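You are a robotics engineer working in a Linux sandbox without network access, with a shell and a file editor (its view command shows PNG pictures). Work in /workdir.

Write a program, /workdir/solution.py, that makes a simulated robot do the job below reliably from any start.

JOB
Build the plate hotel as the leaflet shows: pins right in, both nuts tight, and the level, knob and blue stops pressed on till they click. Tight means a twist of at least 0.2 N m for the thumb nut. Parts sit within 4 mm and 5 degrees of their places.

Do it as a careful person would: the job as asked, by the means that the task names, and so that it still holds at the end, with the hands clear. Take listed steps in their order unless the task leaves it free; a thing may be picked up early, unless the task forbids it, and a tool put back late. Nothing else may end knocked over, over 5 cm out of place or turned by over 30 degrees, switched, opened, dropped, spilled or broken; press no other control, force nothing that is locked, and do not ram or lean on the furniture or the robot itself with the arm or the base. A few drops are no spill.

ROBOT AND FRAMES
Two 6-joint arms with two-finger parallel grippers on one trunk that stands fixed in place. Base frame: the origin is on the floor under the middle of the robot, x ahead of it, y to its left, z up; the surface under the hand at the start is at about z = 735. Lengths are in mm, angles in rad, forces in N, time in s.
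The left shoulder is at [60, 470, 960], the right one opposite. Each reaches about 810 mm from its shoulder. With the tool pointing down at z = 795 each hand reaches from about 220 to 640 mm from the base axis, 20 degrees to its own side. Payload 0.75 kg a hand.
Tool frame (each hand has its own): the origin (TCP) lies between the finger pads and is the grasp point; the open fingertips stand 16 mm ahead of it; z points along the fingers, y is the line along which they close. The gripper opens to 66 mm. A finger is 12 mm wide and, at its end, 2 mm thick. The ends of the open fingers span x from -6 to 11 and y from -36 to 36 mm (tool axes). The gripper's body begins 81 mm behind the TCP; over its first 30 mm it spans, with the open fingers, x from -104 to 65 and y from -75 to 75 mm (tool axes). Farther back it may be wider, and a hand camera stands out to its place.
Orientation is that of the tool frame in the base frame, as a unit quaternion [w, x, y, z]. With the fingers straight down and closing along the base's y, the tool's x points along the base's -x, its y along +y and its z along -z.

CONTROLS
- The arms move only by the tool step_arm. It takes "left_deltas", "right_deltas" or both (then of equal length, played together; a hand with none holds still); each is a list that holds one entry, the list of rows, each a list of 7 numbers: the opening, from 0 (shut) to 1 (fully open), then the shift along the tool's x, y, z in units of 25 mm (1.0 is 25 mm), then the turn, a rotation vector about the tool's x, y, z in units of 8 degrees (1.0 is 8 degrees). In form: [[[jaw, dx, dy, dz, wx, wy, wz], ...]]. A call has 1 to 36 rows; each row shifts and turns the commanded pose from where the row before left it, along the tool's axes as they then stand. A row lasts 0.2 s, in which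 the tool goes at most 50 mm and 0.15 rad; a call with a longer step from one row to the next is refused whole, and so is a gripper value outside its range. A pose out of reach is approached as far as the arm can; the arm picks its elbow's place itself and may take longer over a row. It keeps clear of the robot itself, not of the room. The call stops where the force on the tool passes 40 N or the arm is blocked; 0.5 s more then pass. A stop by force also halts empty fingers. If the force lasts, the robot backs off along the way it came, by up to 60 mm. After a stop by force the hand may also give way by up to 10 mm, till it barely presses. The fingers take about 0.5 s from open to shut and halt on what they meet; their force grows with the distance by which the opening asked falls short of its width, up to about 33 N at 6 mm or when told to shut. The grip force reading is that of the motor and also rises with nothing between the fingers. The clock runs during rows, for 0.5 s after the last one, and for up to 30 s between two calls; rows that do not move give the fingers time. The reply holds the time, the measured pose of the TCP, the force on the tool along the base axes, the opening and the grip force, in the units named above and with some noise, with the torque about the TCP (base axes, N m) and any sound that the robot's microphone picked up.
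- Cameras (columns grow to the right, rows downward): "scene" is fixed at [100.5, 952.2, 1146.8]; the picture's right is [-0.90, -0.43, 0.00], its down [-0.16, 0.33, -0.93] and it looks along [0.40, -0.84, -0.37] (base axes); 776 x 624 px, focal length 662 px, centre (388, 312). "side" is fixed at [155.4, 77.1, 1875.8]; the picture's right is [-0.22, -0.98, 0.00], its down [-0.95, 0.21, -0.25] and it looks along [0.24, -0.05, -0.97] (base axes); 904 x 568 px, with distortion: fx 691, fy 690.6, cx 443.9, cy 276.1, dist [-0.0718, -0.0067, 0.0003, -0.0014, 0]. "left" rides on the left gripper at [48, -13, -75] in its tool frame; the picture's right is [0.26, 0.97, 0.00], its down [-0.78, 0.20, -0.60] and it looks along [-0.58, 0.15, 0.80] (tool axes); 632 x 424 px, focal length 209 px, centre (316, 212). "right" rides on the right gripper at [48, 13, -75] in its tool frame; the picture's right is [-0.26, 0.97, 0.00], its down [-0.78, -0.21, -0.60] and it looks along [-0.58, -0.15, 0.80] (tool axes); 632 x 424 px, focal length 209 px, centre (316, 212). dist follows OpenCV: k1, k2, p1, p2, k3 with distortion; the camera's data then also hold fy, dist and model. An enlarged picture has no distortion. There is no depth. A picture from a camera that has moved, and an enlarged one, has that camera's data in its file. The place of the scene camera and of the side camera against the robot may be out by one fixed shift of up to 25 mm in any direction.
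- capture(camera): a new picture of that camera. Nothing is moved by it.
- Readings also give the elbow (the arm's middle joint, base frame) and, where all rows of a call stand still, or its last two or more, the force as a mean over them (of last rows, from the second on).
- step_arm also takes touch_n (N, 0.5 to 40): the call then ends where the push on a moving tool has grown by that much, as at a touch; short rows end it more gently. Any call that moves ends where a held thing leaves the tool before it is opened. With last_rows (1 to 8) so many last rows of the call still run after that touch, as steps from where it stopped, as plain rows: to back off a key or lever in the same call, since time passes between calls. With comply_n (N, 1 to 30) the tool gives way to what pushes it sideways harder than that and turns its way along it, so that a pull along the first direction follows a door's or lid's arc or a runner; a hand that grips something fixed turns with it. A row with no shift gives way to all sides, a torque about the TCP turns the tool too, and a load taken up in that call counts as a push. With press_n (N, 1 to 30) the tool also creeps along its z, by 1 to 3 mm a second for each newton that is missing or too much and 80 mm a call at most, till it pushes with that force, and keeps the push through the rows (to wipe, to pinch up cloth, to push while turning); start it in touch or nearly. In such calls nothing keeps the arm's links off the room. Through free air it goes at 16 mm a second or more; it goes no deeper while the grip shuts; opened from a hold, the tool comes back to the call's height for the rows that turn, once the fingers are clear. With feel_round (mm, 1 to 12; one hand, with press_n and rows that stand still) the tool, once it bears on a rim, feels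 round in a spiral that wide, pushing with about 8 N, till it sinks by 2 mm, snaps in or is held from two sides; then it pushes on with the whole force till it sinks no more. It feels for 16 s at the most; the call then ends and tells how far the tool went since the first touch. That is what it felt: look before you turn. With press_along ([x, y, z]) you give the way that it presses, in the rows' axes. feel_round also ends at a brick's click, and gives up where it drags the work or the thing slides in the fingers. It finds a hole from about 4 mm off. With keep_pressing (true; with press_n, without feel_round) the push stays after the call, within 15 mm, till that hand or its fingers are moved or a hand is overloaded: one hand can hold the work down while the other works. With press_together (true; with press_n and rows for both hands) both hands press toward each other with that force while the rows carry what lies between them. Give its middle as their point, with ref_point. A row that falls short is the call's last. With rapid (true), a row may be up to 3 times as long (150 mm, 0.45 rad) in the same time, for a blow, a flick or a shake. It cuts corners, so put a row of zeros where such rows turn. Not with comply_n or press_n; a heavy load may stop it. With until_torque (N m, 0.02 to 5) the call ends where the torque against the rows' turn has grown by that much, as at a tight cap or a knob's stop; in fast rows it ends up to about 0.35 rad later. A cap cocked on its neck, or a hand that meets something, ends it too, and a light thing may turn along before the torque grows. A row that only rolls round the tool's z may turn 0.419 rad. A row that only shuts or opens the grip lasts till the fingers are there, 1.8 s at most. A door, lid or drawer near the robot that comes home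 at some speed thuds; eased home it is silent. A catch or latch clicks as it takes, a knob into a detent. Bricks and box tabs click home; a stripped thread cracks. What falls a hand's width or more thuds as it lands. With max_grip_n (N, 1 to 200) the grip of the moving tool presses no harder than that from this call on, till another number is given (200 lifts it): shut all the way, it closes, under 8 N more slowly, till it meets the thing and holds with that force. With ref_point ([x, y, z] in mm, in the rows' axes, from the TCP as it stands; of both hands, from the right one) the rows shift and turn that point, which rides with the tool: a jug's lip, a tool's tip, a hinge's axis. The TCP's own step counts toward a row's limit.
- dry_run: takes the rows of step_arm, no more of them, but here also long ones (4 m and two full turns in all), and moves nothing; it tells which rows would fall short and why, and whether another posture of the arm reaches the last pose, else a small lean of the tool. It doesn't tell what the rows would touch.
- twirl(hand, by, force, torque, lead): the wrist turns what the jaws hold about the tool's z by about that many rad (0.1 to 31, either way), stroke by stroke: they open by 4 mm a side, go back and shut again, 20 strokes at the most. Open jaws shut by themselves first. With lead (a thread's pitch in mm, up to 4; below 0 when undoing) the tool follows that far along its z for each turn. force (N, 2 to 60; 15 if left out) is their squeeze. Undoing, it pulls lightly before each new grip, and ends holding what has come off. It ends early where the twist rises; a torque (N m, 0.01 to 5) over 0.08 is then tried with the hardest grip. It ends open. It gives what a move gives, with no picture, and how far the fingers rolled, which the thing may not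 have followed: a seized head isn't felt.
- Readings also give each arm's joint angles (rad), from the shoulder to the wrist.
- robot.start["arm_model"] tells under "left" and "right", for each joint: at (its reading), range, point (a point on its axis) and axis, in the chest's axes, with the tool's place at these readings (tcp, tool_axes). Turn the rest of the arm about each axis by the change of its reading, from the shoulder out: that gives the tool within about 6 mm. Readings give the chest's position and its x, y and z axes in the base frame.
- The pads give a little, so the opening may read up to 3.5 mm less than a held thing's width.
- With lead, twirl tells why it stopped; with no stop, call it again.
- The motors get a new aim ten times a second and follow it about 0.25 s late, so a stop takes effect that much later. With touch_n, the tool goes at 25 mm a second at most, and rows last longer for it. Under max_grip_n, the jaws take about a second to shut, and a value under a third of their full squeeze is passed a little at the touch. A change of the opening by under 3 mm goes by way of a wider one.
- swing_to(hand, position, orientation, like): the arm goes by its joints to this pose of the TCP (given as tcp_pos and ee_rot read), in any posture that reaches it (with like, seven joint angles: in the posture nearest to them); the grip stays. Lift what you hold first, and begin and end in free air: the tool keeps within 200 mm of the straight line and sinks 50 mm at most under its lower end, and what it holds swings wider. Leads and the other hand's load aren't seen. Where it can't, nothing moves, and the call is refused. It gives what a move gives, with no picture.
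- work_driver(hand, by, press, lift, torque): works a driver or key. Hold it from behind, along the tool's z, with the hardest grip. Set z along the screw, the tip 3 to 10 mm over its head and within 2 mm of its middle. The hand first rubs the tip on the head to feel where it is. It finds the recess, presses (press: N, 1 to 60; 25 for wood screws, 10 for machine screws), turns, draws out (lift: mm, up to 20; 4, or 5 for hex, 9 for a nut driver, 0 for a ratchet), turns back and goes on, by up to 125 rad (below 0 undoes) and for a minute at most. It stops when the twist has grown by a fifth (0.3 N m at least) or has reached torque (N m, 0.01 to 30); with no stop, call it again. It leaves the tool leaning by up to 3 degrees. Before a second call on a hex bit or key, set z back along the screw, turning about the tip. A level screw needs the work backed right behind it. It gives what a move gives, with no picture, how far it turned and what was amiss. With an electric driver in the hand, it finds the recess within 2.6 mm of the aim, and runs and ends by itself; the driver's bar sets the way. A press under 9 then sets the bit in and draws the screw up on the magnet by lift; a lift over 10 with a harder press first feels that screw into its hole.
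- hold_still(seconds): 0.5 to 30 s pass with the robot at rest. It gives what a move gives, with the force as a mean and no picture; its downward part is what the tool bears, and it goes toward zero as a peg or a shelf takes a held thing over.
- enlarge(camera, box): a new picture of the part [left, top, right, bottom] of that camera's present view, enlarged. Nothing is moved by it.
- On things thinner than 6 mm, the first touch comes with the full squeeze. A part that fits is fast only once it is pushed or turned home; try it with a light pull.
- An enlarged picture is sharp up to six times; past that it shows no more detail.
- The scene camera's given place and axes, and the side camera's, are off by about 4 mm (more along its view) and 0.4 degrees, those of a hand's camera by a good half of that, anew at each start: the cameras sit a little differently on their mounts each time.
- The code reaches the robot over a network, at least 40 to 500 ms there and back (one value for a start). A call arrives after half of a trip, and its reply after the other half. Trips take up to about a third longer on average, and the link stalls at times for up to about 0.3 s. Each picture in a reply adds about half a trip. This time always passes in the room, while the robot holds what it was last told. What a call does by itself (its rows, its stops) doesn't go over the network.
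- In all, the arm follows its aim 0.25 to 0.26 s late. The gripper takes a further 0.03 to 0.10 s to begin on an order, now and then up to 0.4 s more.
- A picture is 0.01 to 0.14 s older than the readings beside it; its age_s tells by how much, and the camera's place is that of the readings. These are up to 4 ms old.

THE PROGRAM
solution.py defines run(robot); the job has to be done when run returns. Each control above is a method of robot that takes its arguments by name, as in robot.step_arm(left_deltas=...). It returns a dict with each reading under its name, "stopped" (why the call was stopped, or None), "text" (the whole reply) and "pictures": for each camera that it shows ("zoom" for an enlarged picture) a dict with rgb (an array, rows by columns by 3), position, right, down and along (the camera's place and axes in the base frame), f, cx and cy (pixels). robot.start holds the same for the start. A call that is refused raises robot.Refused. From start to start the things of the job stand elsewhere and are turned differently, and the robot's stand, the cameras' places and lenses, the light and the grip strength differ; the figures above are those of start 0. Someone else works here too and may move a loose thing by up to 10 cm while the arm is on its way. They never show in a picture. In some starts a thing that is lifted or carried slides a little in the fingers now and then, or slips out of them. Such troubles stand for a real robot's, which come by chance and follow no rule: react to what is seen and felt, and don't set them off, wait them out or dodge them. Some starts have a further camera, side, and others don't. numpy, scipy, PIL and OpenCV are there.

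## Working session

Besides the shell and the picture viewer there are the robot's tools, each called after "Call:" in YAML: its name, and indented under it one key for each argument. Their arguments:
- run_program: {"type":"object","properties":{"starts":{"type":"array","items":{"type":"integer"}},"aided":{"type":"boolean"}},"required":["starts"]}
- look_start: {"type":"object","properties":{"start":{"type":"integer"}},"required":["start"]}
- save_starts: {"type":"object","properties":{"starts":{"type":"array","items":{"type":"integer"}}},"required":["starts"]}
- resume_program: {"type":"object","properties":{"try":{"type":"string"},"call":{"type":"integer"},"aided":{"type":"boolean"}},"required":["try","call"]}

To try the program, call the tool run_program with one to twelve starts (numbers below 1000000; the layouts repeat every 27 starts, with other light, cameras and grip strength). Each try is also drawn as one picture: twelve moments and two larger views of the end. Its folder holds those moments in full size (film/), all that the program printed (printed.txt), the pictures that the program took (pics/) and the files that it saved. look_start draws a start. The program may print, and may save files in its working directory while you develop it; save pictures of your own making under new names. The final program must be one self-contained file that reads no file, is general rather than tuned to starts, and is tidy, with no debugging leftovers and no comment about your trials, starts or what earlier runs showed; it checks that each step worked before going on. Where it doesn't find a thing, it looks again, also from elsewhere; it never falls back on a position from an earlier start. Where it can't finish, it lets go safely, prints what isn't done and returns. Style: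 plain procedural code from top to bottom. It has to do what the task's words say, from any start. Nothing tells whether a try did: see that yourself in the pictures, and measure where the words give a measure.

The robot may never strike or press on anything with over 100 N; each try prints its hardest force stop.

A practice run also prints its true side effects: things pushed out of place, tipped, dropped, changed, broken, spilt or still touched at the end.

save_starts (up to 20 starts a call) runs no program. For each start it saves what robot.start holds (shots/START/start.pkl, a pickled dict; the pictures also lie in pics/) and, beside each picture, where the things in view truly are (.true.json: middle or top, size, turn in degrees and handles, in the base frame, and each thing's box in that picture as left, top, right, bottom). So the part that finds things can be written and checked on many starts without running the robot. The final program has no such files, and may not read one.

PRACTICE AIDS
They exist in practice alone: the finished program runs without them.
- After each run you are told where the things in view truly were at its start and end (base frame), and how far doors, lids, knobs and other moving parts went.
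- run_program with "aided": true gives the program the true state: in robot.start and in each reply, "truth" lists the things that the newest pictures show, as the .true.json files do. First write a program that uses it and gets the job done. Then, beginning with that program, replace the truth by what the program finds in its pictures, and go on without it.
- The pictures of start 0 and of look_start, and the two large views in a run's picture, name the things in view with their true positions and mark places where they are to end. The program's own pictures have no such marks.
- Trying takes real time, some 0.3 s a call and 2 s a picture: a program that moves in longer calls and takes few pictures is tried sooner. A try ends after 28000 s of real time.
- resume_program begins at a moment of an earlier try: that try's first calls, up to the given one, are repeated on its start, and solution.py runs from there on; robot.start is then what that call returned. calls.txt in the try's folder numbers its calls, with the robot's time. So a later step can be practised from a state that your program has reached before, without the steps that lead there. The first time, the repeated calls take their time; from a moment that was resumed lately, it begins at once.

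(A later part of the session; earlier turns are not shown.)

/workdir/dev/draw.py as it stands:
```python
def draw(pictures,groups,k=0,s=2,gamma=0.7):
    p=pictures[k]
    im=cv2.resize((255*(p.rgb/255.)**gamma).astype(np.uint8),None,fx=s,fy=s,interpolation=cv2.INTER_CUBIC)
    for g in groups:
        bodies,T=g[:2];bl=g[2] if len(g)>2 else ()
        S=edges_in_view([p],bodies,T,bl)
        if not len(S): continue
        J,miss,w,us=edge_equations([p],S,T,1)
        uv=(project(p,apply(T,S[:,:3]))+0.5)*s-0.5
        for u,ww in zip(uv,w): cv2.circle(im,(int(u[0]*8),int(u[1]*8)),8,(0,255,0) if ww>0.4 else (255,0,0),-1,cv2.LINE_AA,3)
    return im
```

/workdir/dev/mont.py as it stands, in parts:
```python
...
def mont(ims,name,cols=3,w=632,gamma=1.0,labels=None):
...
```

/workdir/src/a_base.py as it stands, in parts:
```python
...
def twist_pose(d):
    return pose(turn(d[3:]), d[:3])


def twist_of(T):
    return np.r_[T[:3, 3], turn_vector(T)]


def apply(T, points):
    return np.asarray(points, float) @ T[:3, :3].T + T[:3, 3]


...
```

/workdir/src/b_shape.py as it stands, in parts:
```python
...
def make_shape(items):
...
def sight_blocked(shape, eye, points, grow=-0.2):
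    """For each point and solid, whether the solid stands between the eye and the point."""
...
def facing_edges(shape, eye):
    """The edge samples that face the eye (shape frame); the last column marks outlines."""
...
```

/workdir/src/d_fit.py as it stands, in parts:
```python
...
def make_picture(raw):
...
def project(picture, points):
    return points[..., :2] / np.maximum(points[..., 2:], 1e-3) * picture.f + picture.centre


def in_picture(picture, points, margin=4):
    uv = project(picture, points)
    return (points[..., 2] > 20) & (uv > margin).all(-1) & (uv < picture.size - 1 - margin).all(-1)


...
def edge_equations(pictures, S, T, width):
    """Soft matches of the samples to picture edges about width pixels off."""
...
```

```bash
cd /workdir && cat dev/geo2.py dev/geo3.py dev/errfit.py dev/mont.py; cat shots/3/pics/*side.true.json | head -c 3000; ls shots/3/pics
```

```text
__name__='x'
exec(open('dev/geo1.py').read())
import json,glob,kin0
np.set_printoptions(precision=1,suppress=True,linewidth=200)
TT={}
for f in glob.glob('shots/3/pics/*.true.json'):
    for t in json.load(open(f))['things']: TT[(t['name'],tuple(t['centre']))]=t
W=[(names[t['name']],Tw(t)) for t in TT.values()]
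W+=[('knob',shift(521,438,735)),('level',shift(613,369,735))]
V=pickle.load(open('dev/views3.pkl','rb'))
st=pickle.load(open('shots/3/start.pkl','rb'))
OBS=[];ERR=[];last={}
for i,(name,h,U,raw,zraw) in enumerate(V):
    p=make_picture(raw);z=make_picture(zraw)
    M=inv(U)@p.pose
    # bodies expressed in the read tool frame
    B=[(SH[n],inv(U)@T) for n,T in W if n not in('knob','level') and in_picture(p,apply(inv(p.pose)@T,SH[n].samples[:,:3])).any()]
    if not B: continue
    best=None
    for E in [np.eye(4)]+([last[h]] if h in last else []):
        r=fit_pose([p],B,inv(M)@E,[15,15,15,.07,.07,.07],widths=(10,7,5,3,2,1.4,1,1),prior=inv(M))
        if best is None or r.score>best.score: best=r
        if r.match>0.7: break
    r=best;E=M@r.pose
    Ut=U@inv(E);q=kin0.ik(h,U)
    print(i,h,name,round(r.match,2),r.count,'dp',Ut[:3,3]-U[:3,3],'drot',np.degrees(turn_vector(Ut@inv(U))),'tool',twist_of(inv(E))[:3],np.degrees(turn_vector(inv(E))),q)
    if r.match<0.5: continue
    last[h]=E
    ERR.append((h,U,Ut,r.cov))
    for n,T in W:
        T=r.pose@inv(U)@T
        for pic,rw in((z,zraw),(p,raw)):
            fr=in_picture(pic,apply(T,SH[n].samples[:,:3])).mean()
            if fr>0.45 and pic.f/norm(T[:3,3])>1.3:
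                if n in('knob','level'): T=coarse(pic,[(SH[n],np.eye(4))],T,30)
                OBS.append((n,rw,T,h));break
pickle.dump(OBS,open('dev/obs_hand.pkl','wb'));pickle.dump(ERR,open('dev/err3.pkl','wb'))
__name__='x'
src=open('dev/geo2.py').read()
exec(src[:src.index('OBS=[];ERR')])
import errfit
ERR=pickle.load(open('dev/err3.pkl','rb'))
for it in range(2):
  X={h:errfit.fiterr(ERR,h)[0].x for h in('left','right')}
  OBS=[];ERR=[]
  for i,(name,h,U,raw,zraw) in enumerate(V):
    p=make_picture(raw);z=make_picture(zraw)
    M=inv(U)@p.pose
    U0=errfit.model(h,errfit.qq(h,U),X[h])
    B=[(SH[n],inv(U0)@T) for n,T in W if n not in('knob','level') and in_picture(p,apply(inv(U0@M)@T,SH[n].samples[:,:3])).any()]
    if not B: continue
    r=fit_pose([p],B,inv(M),[5,5,5,.02,.02,.02],widths=(8,5,3,2,1.4,1))
    Ut=U0@inv(M@r.pose)
    if it: print(i,round(r.match,2),r.count,end=' | ')
    if r.match<0.42 or r.count<100: continue
    ERR.append((h,U,Ut,r.cov))
    for n,T in W:
        T=r.pose@inv(U0)@T
        for pic,rw in((z,zraw),(p,raw)):
            fr=in_picture(pic,apply(T,SH[n].samples[:,:3])).mean()
            if fr>0.45 and pic.f/norm(T[:3,3])>1.3:
                if n in('knob','level') and it: T=coarse(pic,[(SH[n],np.eye(4))],T,30)
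                OBS.append((n,rw,T,h));break
pickle.dump(OBS,open('dev/obs_hand.pkl','wb'));pickle.dump(ERR,open('dev/err3.pkl','wb'))
import sys,pickle; sys.path.insert(0,'dev')
import kin0
from kin0 import *
from scipy.optimize import least_squares
np.set_printoptions(precision=1,suppress=True,linewidth=200)
def tw(T): return np.r_[T[:3,3],Rotation.from_matrix(T[:3,:3]).as_rotvec()]
def qq(h,U):
    q=ik(h,U)
    return ik(h,U,True) if abs(q[3])>2.3 else q
def model(h,q,x):
    return fk(h,q+x[:6])@pose(rot(x[9:12]),x[6:9])
def fiterr(ERR,h):
    D=[(qq(h,U),U,Ut) for hh,U,Ut,c in ERR if hh==h]
    W=np.r_[1,1,1,200,200,200]/2
    def res(x): return np.r_[np.concatenate([tw(np.linalg.inv(model(h,q,x))@Ut)*W for q,U,Ut in D]),x[:6]/0.1,x[6:9]/3,x[9:]/0.01]
    r=least_squares(res,np.zeros(12),loss='soft_l1')
    return r,D
if __name__=='__main__':
    ERR=pickle.load(open('dev/err3.pkl','rb'))
    for h in('left','right'):
        r,D=fiterr(ERR,h);x=r.x
        print(h,np.degrees(x[:6]),x[6:9],np.degrees(x[9:]))
        for q,U,Ut in D:
            e=tw(Ut@np.linalg.inv(model(h,q,x)));print(q,Ut[:3,3]-model(h,q,x)[:3,3],np.degrees(e[3:]))
import numpy as np,cv2
def mont(ims,name,cols=3,w=632,gamma=1.0,labels=None):
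    T=[]
    for k,im in enumerate(ims):
        if gamma!=1: im=(255*(im/255.)**gamma).astype(np.uint8)
        h=int(im.shape[0]*w/im.shape[1]);im=cv2.resize(np.ascontiguousarray(im),(w,h),interpolation=cv2.INTER_AREA)
        if labels: cv2.putText(im,str(labels[k]),(4,16),0,0.5,(255,255,0),1)
        T.append(im)
    h=max(t.shape[0] for t in T);W=np.zeros((h*((len(T)+cols-1)//cols),w*cols,3),np.uint8)
    for k,t in enumerate(T): W[(k//cols)*h:(k//cols)*h+t.shape[0],(k%cols)*w:(k%cols+1)*w]=t
    cv2.imwrite(name,W[...,::-1])
{"time_s": 0.0, "things": [{"name": "hotel foot", "centre": [455.0, -30.0, 762.0], "size": [330.0, 200.0, 54.0], "yaw": -90.0, "tilt": 0, "foot_top_z": [735.0, 789.0], "box": [360, 180, 543, 350]}, {"name": "slotted upright", "centre": [485.0, 281.0, 747.0], "size": [50.0, 23.0, 208.0], "yaw": 6.0, "tilt": 90, "foot_top_z": [735.0, 758.0], "box": [228, 282, 335, 360]}, {"name": "locking pin", "centre": [278.0, 101.0, 743.0], "size": [18.0, 16.0, 59.0], "yaw": -68.0, "tilt": 90, "foot_top_z": [735.0, 751.0], "box": [406, 368, 435, 394]}, {"name": "plate nest", "centre": [334.0, 262.0, 755.0], "size": [94.0, 171.0, 40.0], "yaw": -82.0, "tilt": 0, "foot_top_z": [735.0, 775.0], "box": [273, 342, 363, 442]}, {"name": "plate nest", "centre": [365.0, 478.0, 755.0], "size": [94.0, 171.0, 40.0], "yaw": 88.0, "tilt": 0, "foot_top_z": [735.0, 775.0], "box": [159, 382, 240, 486]}, {"name": "slotted upright", "centre": [478.0, -333.0, 747.0], "size": [50.0, 23.0, 208.0], "yaw": 178.0, "tilt": 90, "foot_top_z": [735.0, 758.0], "box": [519, 164, 617, 217]}, {"name": "locking pin", "centre": [270.0, -159.0, 743.0], "size": [18.0, 16.0, 59.0], "yaw": -100.0, "tilt": 90, "foot_top_z": [735.0, 751.0], "box": [543, 301, 559, 334]}, {"name": "plate nest", "centre":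 [324.0, -268.0, 755.0], "size": [94.0, 171.0, 40.0], "yaw": -100.0, "tilt": 0, "foot_top_z": [735.0, 775.0], "box": [550, 217, 626, 312]}, {"name": "plate nest", "centre": [344.0, -476.0, 755.0], "size": [94.0, 171.0, 40.0], "yaw": -36.0, "tilt": 0, "foot_top_z": [735.0, 775.0], "box": [627, 174, 721, 233]}, {"name": "tie bar", "centre": [272.0, -45.0, 746.0], "size": [170.0, 26.0, 22.0], "yaw": -109.0, "tilt": 0, "foot_top_z": [735.0, 757.0], "box": [446, 331, 542, 359]}, {"name": "target post", "centre": [743.0, -216.0, 764.0], "size": [53.0, 24.0, 58.0], "yaw": -5.0, "tilt": 0, "foot_top_z": [735.0, 793.0], "box": [447, 75, 465, 109]}, {"name": "camera target", "centre": [568.0, -467.0, 771.0], "size": [46.0, 4.0, 60.0], "yaw": -13.0, "tilt": 0, "foot_top_z": [741.0, 801.0]}, {"name": "thumb nut", "centre": [621.0, 176.0, 744.0], "size": [26.0, 26.0, 18.0], "yaw": -64.0, "tilt": 0, "foot_top_z": [735.0, 753.0], "box": [293, 227, 308, 242]}, {"name": "plate stop", "centre": [574.0, 201.0, 744.0], "size": [18.0, 18.0, 18.0], "yaw": -4.0, "tilt": 0, "foot_top_z": [735.0, 753.0], "box": [293, 257, 305, 268]}, {"name": "plate stop", "centre": [565.0, 267.0, 744.0], "size": [18.0, 18.0, 18.0], "yaw": -21.0, "tilt": 0, "foot_top_z": [735.0, 753.0], "box": [263, 276, 275, 287]}, {"name": "thumb nut", "centre": [590.0, -247.0, 744.0], "size": [26.0, 26.0, 18.0], "yaw": 53.0, "tilt": 0, "foot_top_z": [735.0, 753.0], "box": [500, 147, 514, 161]}]}000_left.json
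000_left.png
000_left.true.json
000_right.json
000_right.png
000_right.true.json
000_scene.json
000_scene.png
000_scene.true.json
000_side.json
000_side.png
000_side.true.json
```

View /workdir/start0/pics/000_scene.png

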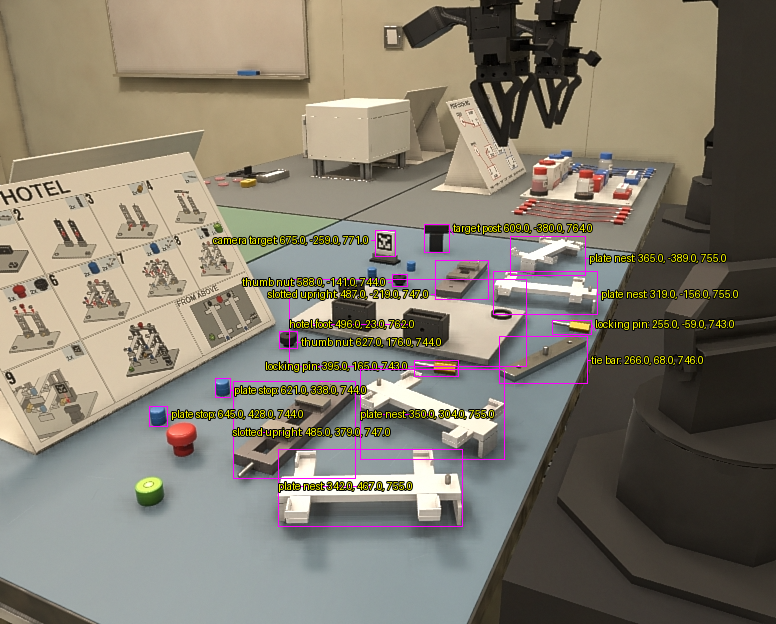

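View /workdir/start0/pics/000_side.png

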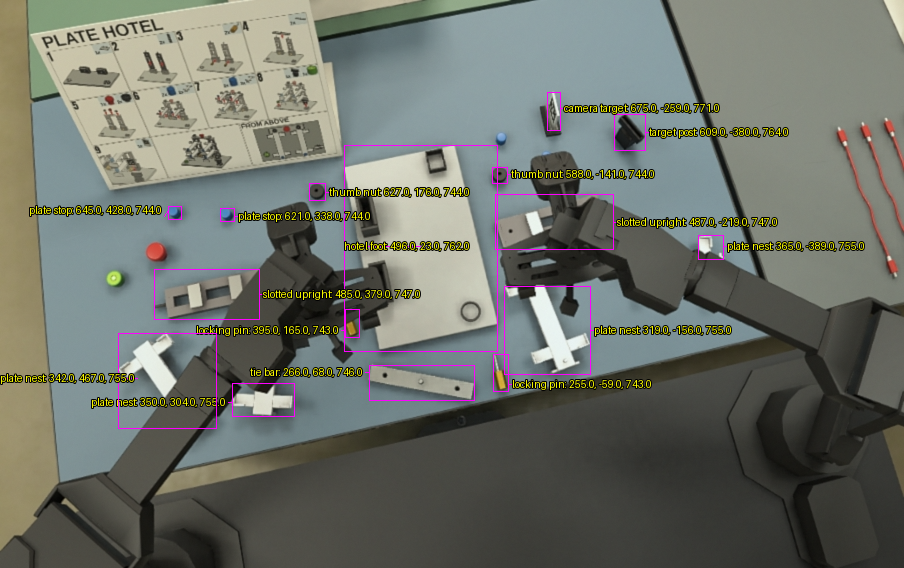

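```bash
cd /workdir && ls -lat v | head -40; python -c "
import pickle,collections
for f in ['dev/obs_static.pkl','dev/obs_hand.pkl']:
    o=pickle.load(open(f,'rb'));print(collections.Counter(x[0] for x in o))
"
```

```text
total 5668
-rw-r--r-- 1 agent agent 3246399 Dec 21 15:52 a.png
drwxr-xr-x 9 agent agent    4096 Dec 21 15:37 ..
-rw-r--r-- 1 agent agent 2544268 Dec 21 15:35 b.png
drwxr-xr-x 2 agent agent    4096 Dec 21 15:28 .
Counter({'nest': 11, 'upright': 8, 'foot': 4, 'post': 4, 'nut': 4, 'stop': 4, 'pin': 3, 'bar': 3, 'target': 3})
Counter({'stop': 16, 'upright': 13, 'nest': 10, 'nut': 6, 'pin': 5, 'knob': 5, 'level': 4, 'bar': 3, 'foot': 2})
```

```bash
cd /workdir && cat > /tmp/leaf.py <<'E'
import pickle,sys;sys.path.insert(0,'dev')
from mont import mont
import numpy as np
for s in (2,3):
    o=pickle.load(open(f'runs/005_start{s}/z.pkl','rb'))
    print([(i,c,n) for i,(c,n,t,r) in enumerate(o) if t is None])
E
python /tmp/leaf.py; ls runs/001_start0 runs/001_start0/pics | head -60
```

```text
[(0, 'side', 'full'), (14, 'scene', 'full')]
[(0, 'side', 'full'), (14, 'scene', 'full')]
runs/001_start0:
calls.txt
film
film.png
pics
printed.txt
solution.py

runs/001_start0/pics:
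000_left.json
000_left.png
000_right.json
000_right.png
000_scene.json
000_scene.png
000_side.json
000_side.png
001_zoom.json
001_zoom.png
002_zoom.json
002_zoom.png
003_zoom.json
003_zoom.png
004_zoom.json
004_zoom.png
005_zoom.json
005_zoom.png
006_zoom.json
006_zoom.png
007_zoom.json
007_zoom.png
008_zoom.json
008_zoom.png
009_zoom.json
009_zoom.png
010_zoom.json
010_zoom.png
011_zoom.json
011_zoom.png
012_zoom.json
012_zoom.png
013_zoom.json
013_zoom.png
014_zoom.json
014_zoom.png
```

```bash
cd /workdir && cat > /tmp/leaf.py <<'E'
import pickle,sys,cv2;sys.path.insert(0,'dev')
from mont import mont
ims=[cv2.imread(f'runs/001_start0/pics/{i:03d}_zoom.png')[...,::-1] for i in range(1,15)]
mont(ims[:12],'v/a.png',cols=4,w=500,labels=list(range(1,15)))
E
python /tmp/leaf.py
```

```text
(no output)
```

View /workdir/v/a.png

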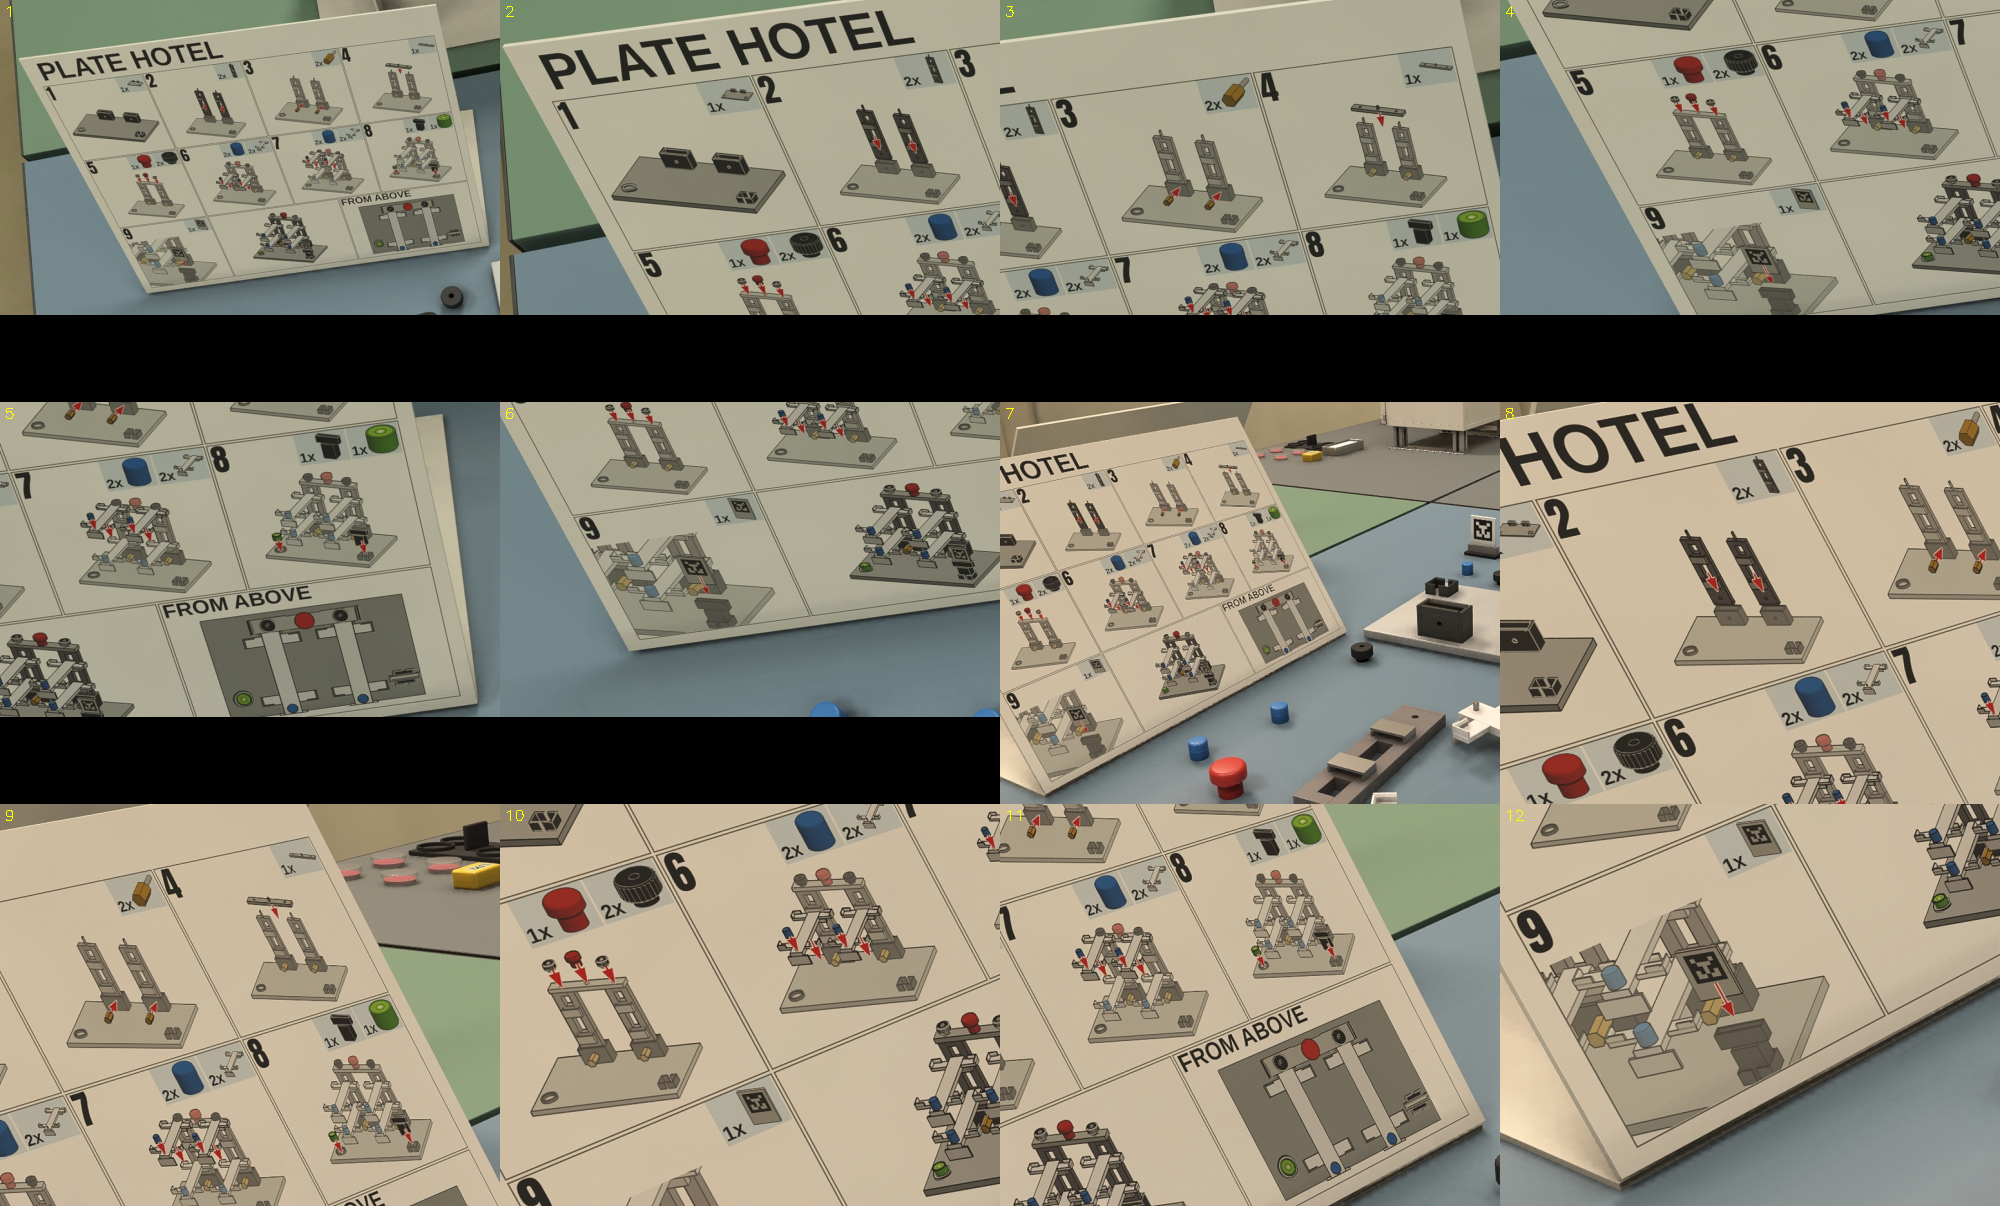

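```bash
cd /workdir && cat > dev/dims.py <<'E'
__name__='x'
exec(open('dev/geo1.py').read())
import copy
np.set_printoptions(precision=2,suppress=True,linewidth=200)
OBS=[o[:3] for f in('dev/obs_static.pkl','dev/obs_hand.pkl') for o in pickle.load(open(f,'rb'))]
def vis(shape,p,T):
    eye=inv(T)[:3,3];S=facing_edges(shape,eye);X=apply(T,S[:,:3])
    own=sight_blocked(shape,eye,S[:,:3])
    keep=in_picture(p,X)&~(own&(S[:,12:13]!=np.arange(own.shape[1]))).any(1)
    return S,keep
def refine(n,fixed=(),iters=(3,2,2,1.5,1.5,1,1),obs=None,sd=1.5):
    m=globals()['m_'+n];D=dict(globals()['D_'+n]);D0=dict(D);keys=[k for k in D if k not in fixed]
    O=[[make_picture(r),T,T] for nn,r,T in (obs or OBS) if nn==n]
    for w0 in iters:
        s0=make_shape(m(Record(**D)));sk=[]
        for k in keys:
            s=make_shape(m(Record(**{**D,k:D[k]+1e-4})))
            if len(s.all_samples)!=len(s0.all_samples): s=make_shape(m(Record(**{**D,k:D[k]-1e-4})));s.sg=-1
            else: s.sg=1
            s.samples=s.all_samples[s0.kept];sk.append(s)
        H=np.eye(len(keys))/sd**2;g=-np.array([D[k]-D0[k] for k in keys])/sd**2;back=[]
        for o in O:
            p,T,T0=o;width=w0*max(1,p.f/norm(T[:3,3])/4)
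            S,keep=vis(s0,p,T);eye=inv(T)[:3,3]
            dP=np.zeros((len(S),3,len(keys)))
            for j,s in enumerate(sk):
                S2=facing_edges(s,eye)
                if len(S2)==len(S): dP[:,:,j]=(S2[:,:3]-S[:,:3])/1e-4*s.sg
            S=S[keep];dP=dP[keep]
            R=np.c_[S[:,:6],S[:,13],np.zeros((len(S),2))]
            J,miss,wt,us=edge_equations([p],R,T,width)
            Jd=np.einsum('ni,nik->nk',J[:,:3],dP);w=wt/(1.5*width)**2
            Bp=np.diag(1/np.array([4,4,4,.03,.03,.03])**2)
            A=(J.T*w)@J+Bp;B=(J.T*w)@Jd;b=J.T@(w*miss)-Bp@twist_of(inv(T0)@T)
            H+=(Jd.T*w)@Jd-B.T@inv(A)@B;g+=Jd.T@(w*miss)-B.T@inv(A)@b;back.append((A,B,b,(wt>0.4).mean()))
        x=np.linalg.solve(H,g)
        for k,v in zip(keys,x): D[k]+=v
        for o,(A,B,b,_) in zip(O,back): o[1]=o[1]@twist_pose(np.linalg.solve(A,b-B@x))
    sig=np.sqrt(np.diag(inv(H)))
    print(n,' '.join(f'{k}={D[k]:.1f}({s:.1f})' for k,s in zip(keys,sig)),np.array([b[3] for b in back]))
    return D,O
def show(n,D,O,name='v/a.png',idx=None,cols=3,w=640):
    s=make_shape(globals()['m_'+n](Record(**D)));ims=[]
    for i,(p,T,_) in enumerate(O):
        if idx is not None and i not in idx: continue
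        uv=project(p,apply(T,np.vstack(s.corners)));lo=np.clip(uv.min(0)-15,0,p.size).astype(int);hi=np.clip(uv.max(0)+15,0,p.size).astype(int)
        k=max(1,int(np.ceil(w/(hi-lo).max())));im=draw([p],[([(s,np.eye(4))],T)],s=k)[lo[1]*k:hi[1]*k,lo[0]*k:hi[0]*k]
        sq=np.zeros((max(im.shape[:2]),)*2+(3,),np.uint8);sq[:im.shape[0],:im.shape[1]]=im;ims.append(sq)
    return ims
E
cat > /tmp/d1.py <<'E'
exec(open('dev/dims.py').read())
R={}
for n,fx in [('foot',()),('upright',('w','top')),('nest',('W','pz')),('bar',()),('pin',()),('post',('z',)),('target',()),('nut',()),('stop',()),('knob',()),('level',())]:
    R[n]=refine(n,fx)
pickle.dump({n:(D,[o[1] for o in O]) for n,(D,O) in R.items()},open('/tmp/dims.pkl','wb'))
D,O=R['nest'];print([round(o[0].f/norm(o[1][:3,3]),1) for o in O])
idx=np.argsort([-o[0].f/norm(o[1][:3,3]) for o in O])[:6]
mont(show('nest',D,O,idx=idx),'v/a.png',cols=3,w=660)
E
time python /tmp/d1.py
```

```text
foot ph=13.9(0.1) sw=31.2(0.1) sd=14.1(0.0) ch=1.5(0.1) cz=3.2(0.1) sy=75.8(0.1) iw=25.8(0.1) idp=7.7(0.1) sh=54.0(0.1) hz=33.6(0.2) hr=3.6(0.1) rx=-135.2(0.1) ry=-59.6(0.1) ro=16.7(0.1) ri=13.5(0.1) rh=20.0(0.2) px=137.8(0.1) py=-59.8(0.1) pw=18.1(0.1) pd=15.0(0.1) pt=1.0(0.1) pz=30.3(0.1) pg=1.7(0.2) [0.87 0.9  0.84 0.91 0.67 0.84]
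upright t=6.8(0.0) w1=75.6(0.1) w2=115.8(0.1) w3=146.2(0.1) w4=172.3(0.2) ww=9.1(0.0) L=185.4(0.2) sr=2.8(0.0) p1=71.7(0.1) p2=142.1(0.1) pl=20.3(0.1) pw=19.6(0.0) px=16.7(0.1) py=16.4(0.0) pi=13.6(0.1) hz=19.3(0.1) hr=3.4(0.1) [0.93 0.91 0.87 0.55 0.9  0.86 0.8  0.93 0.87 0.94 0.87 0.91 0.89 0.94 0.89 0.85 0.33 0.45 0.74 0.52 0.35]
nest w=15.0(0.0) z0=21.6(0.2) z1=29.7(0.2) lw=23.9(0.1) ly=-81.7(0.1) lz=20.6(0.2) tw=15.0(0.1) ty=80.3(0.1) tb=85.5(0.1) a0=-63.2(0.0) a1=-44.0(0.0) b0=54.4(0.0) b1=73.6(0.0) c0=24.7(0.2) c1=29.4(0.2) c2=37.1(0.2) wt=2.4(0.0) wx=28.0(0.1) py=-74.6(0.1) pr=2.9(0.0) [0.75 0.83 0.86 0.87 0.84 0.78 0.87 0.75 0.89 0.34 0.41 0.88 0.9  0.85 0.88 0.9  0.88 0.89 0.87 0.43 0.91]
bar w=13.0(0.0) h=9.9(0.1) pr=3.9(0.1) pz=22.5(0.7) hx=60.2(0.1) hr=4.0(0.1) [0.92 0.96 0.93 0.53 0.43 0.99]
pin R=9.1(0.0) h=30.0(0.1) r=2.8(0.0) L=29.3(0.2) [0.87 0.95 0.84 0.79 0.93 0.92 0.95 0.93]
post bw=14.9(0.0) bd=11.9(0.0) bz=39.8(0.1) w=26.3(0.1) d=6.2(0.0) sd=3.8(0.0) sw=25.0(0.1) [0.94 0.93 0.92 0.94]
target w=23.1(0.1) t=2.0(0.0) bw=30.2(0.1) bd=14.2(0.1) bz=5.4(0.1) hw=26.8(0.1) hd=6.3(0.0) hz=17.5(0.1) [0.88 0.8  0.73]
nut r0=7.8(0.1) z0=6.7(0.1) r=12.8(0.0) z=17.4(0.1) hr=3.2(0.1) [0.95 0.77 0.96 0.82 0.87 0.83 0.37 0.24 0.88 0.08]
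stop r=8.8(0.0) z=18.4(0.3) e=1.7(0.5) [1.   1.   1.   1.   1.   1.   1.   1.   1.   1.   1.   1.   1.   1.   1.   1.   1.   1.   0.47 0.82]
knob r0=10.6(0.1) z0=19.0(0.6) r=15.5(0.2) z=30.8(0.5) e0=0.6(0.6) e=2.9(0.6) [0.95 0.94 0.8  0.84 0.11]
level r=12.6(0.1) z=15.5(0.2) e=0.4(0.3) hr=4.6(0.1) [0.94 0.85 0.93 0.86]
[np.float64(2.5), np.float64(2.3), np.float64(2.6), np.float64(2.4), np.float64(2.9), np.float64(2.6), np.float64(2.5), np.float64(2.5), np.float64(2.3), np.float64(2.8), np.float64(2.7), np.float64(1.9), np.float64(1.7), np.float64(1.9), np.float64(1.7), np.float64(1.8), np.float64(1.6), np.float64(1.6), np.float64(1.8), np.float64(1.7), np.float64(1.7)]
real	1m41.322s
user	1m31.358s
sys	0m1.310s
```

View /workdir/v/a.png

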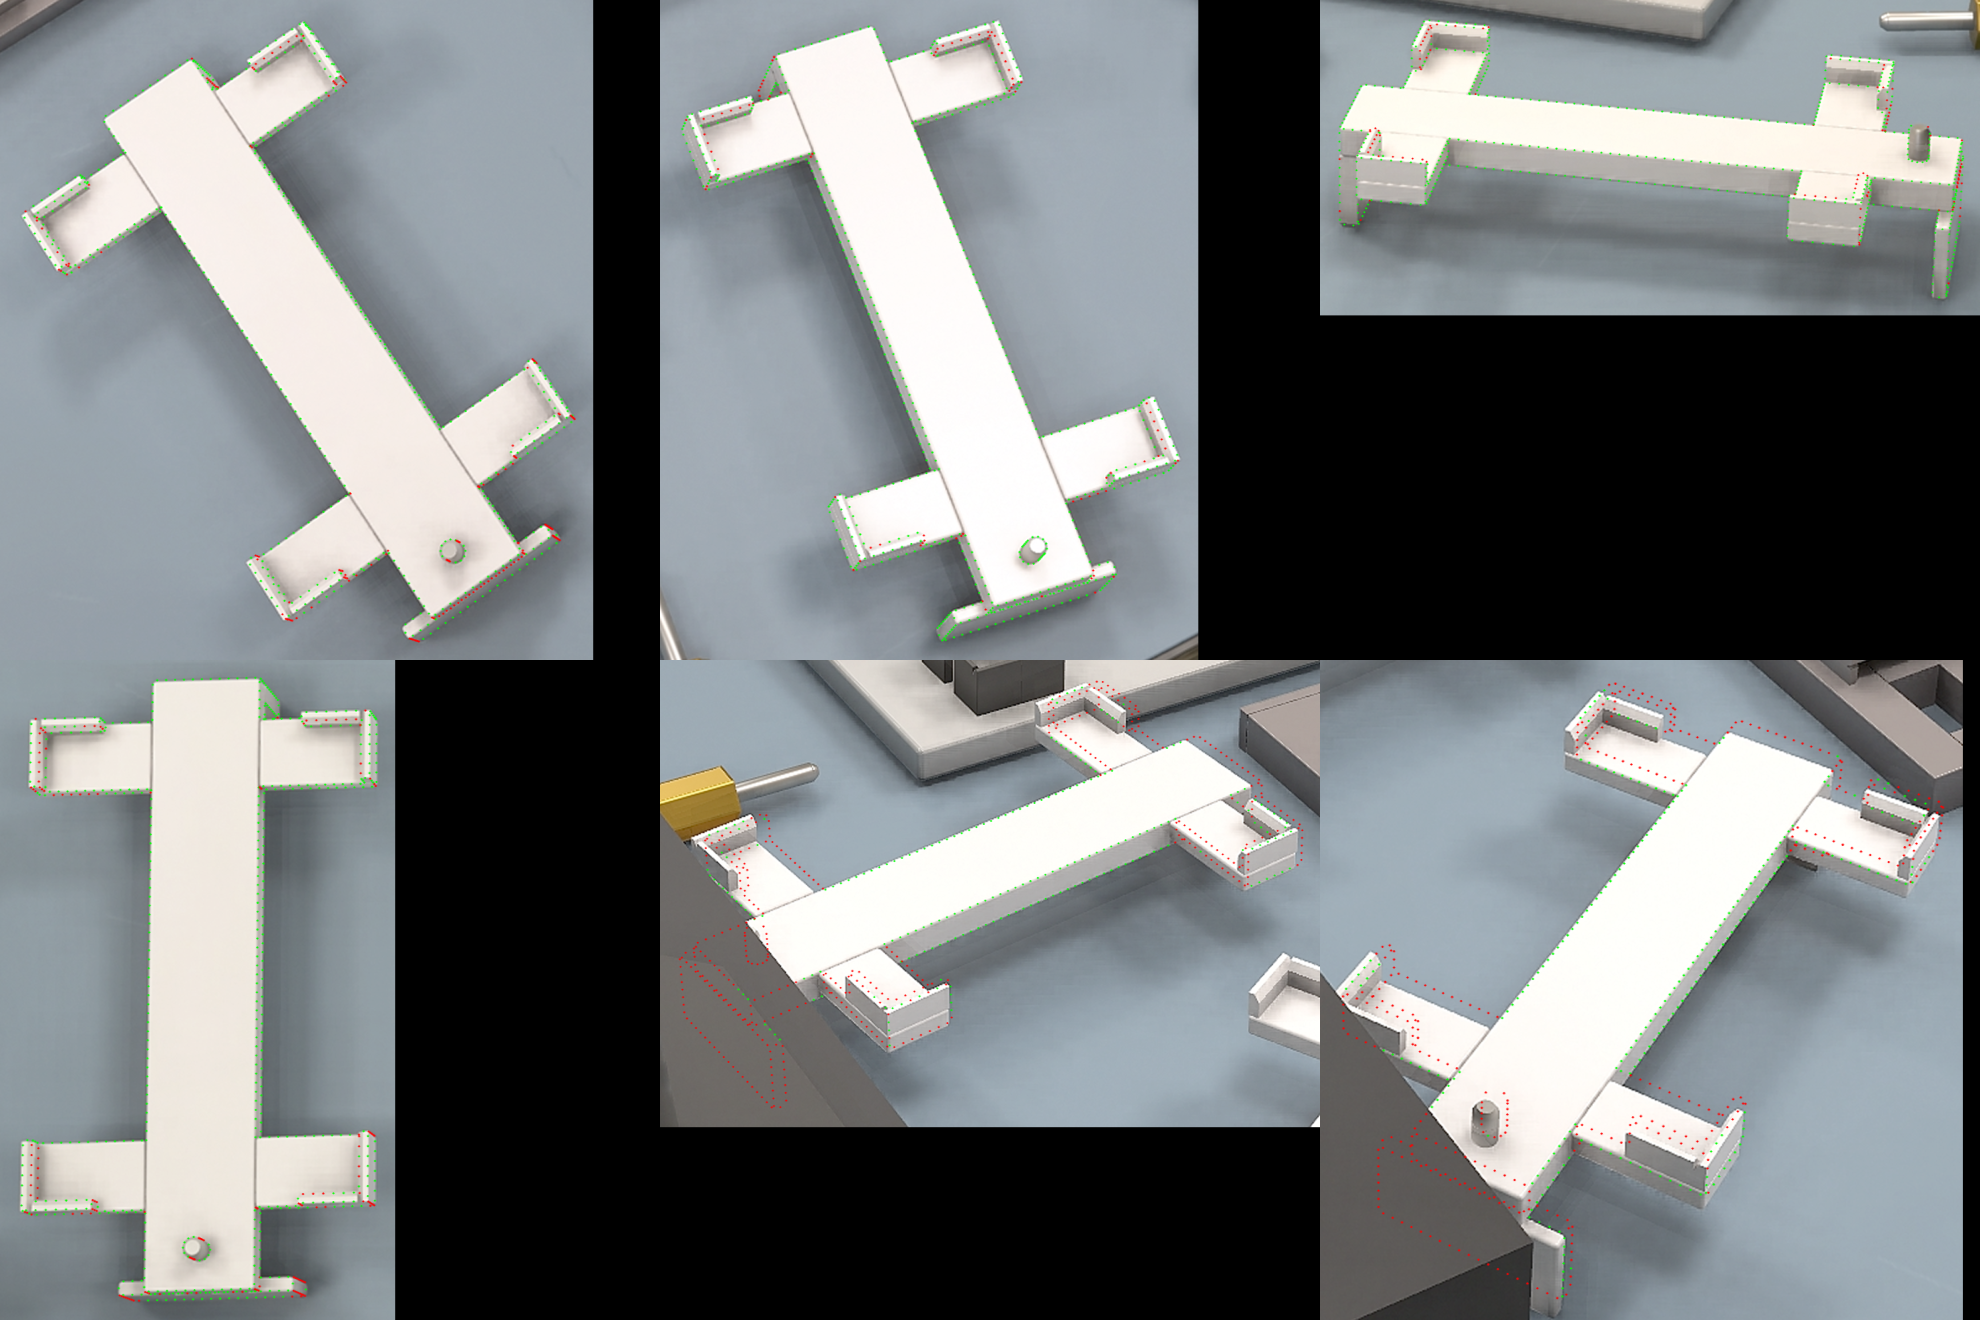

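```bash
cd /workdir && cat > /tmp/d2.py <<'E'
exec(open('dev/dims.py').read())
R=pickle.load(open('/tmp/dims.pkl','rb'));ims=[]
for n,k in [('upright',3),('post',4),('target',3),('nut',2),('knob',2),('level',2),('pin',2),('stop',2)]:
    D,Ts=R[n];O=[[make_picture(o[1]),T,T] for o,T in zip([o for o in OBS if o[0]==n],Ts)]
    idx=np.argsort([-o[0].f/norm(o[1][:3,3]) for o in O])[:k]
    ims+=show(n,D,O,idx=idx,w=400)
mont(ims,'v/a.png',cols=5,w=400)
E
time python /tmp/d2.py
```

```text
real	0m6.049s
user	0m3.165s
sys	0m0.651s
```

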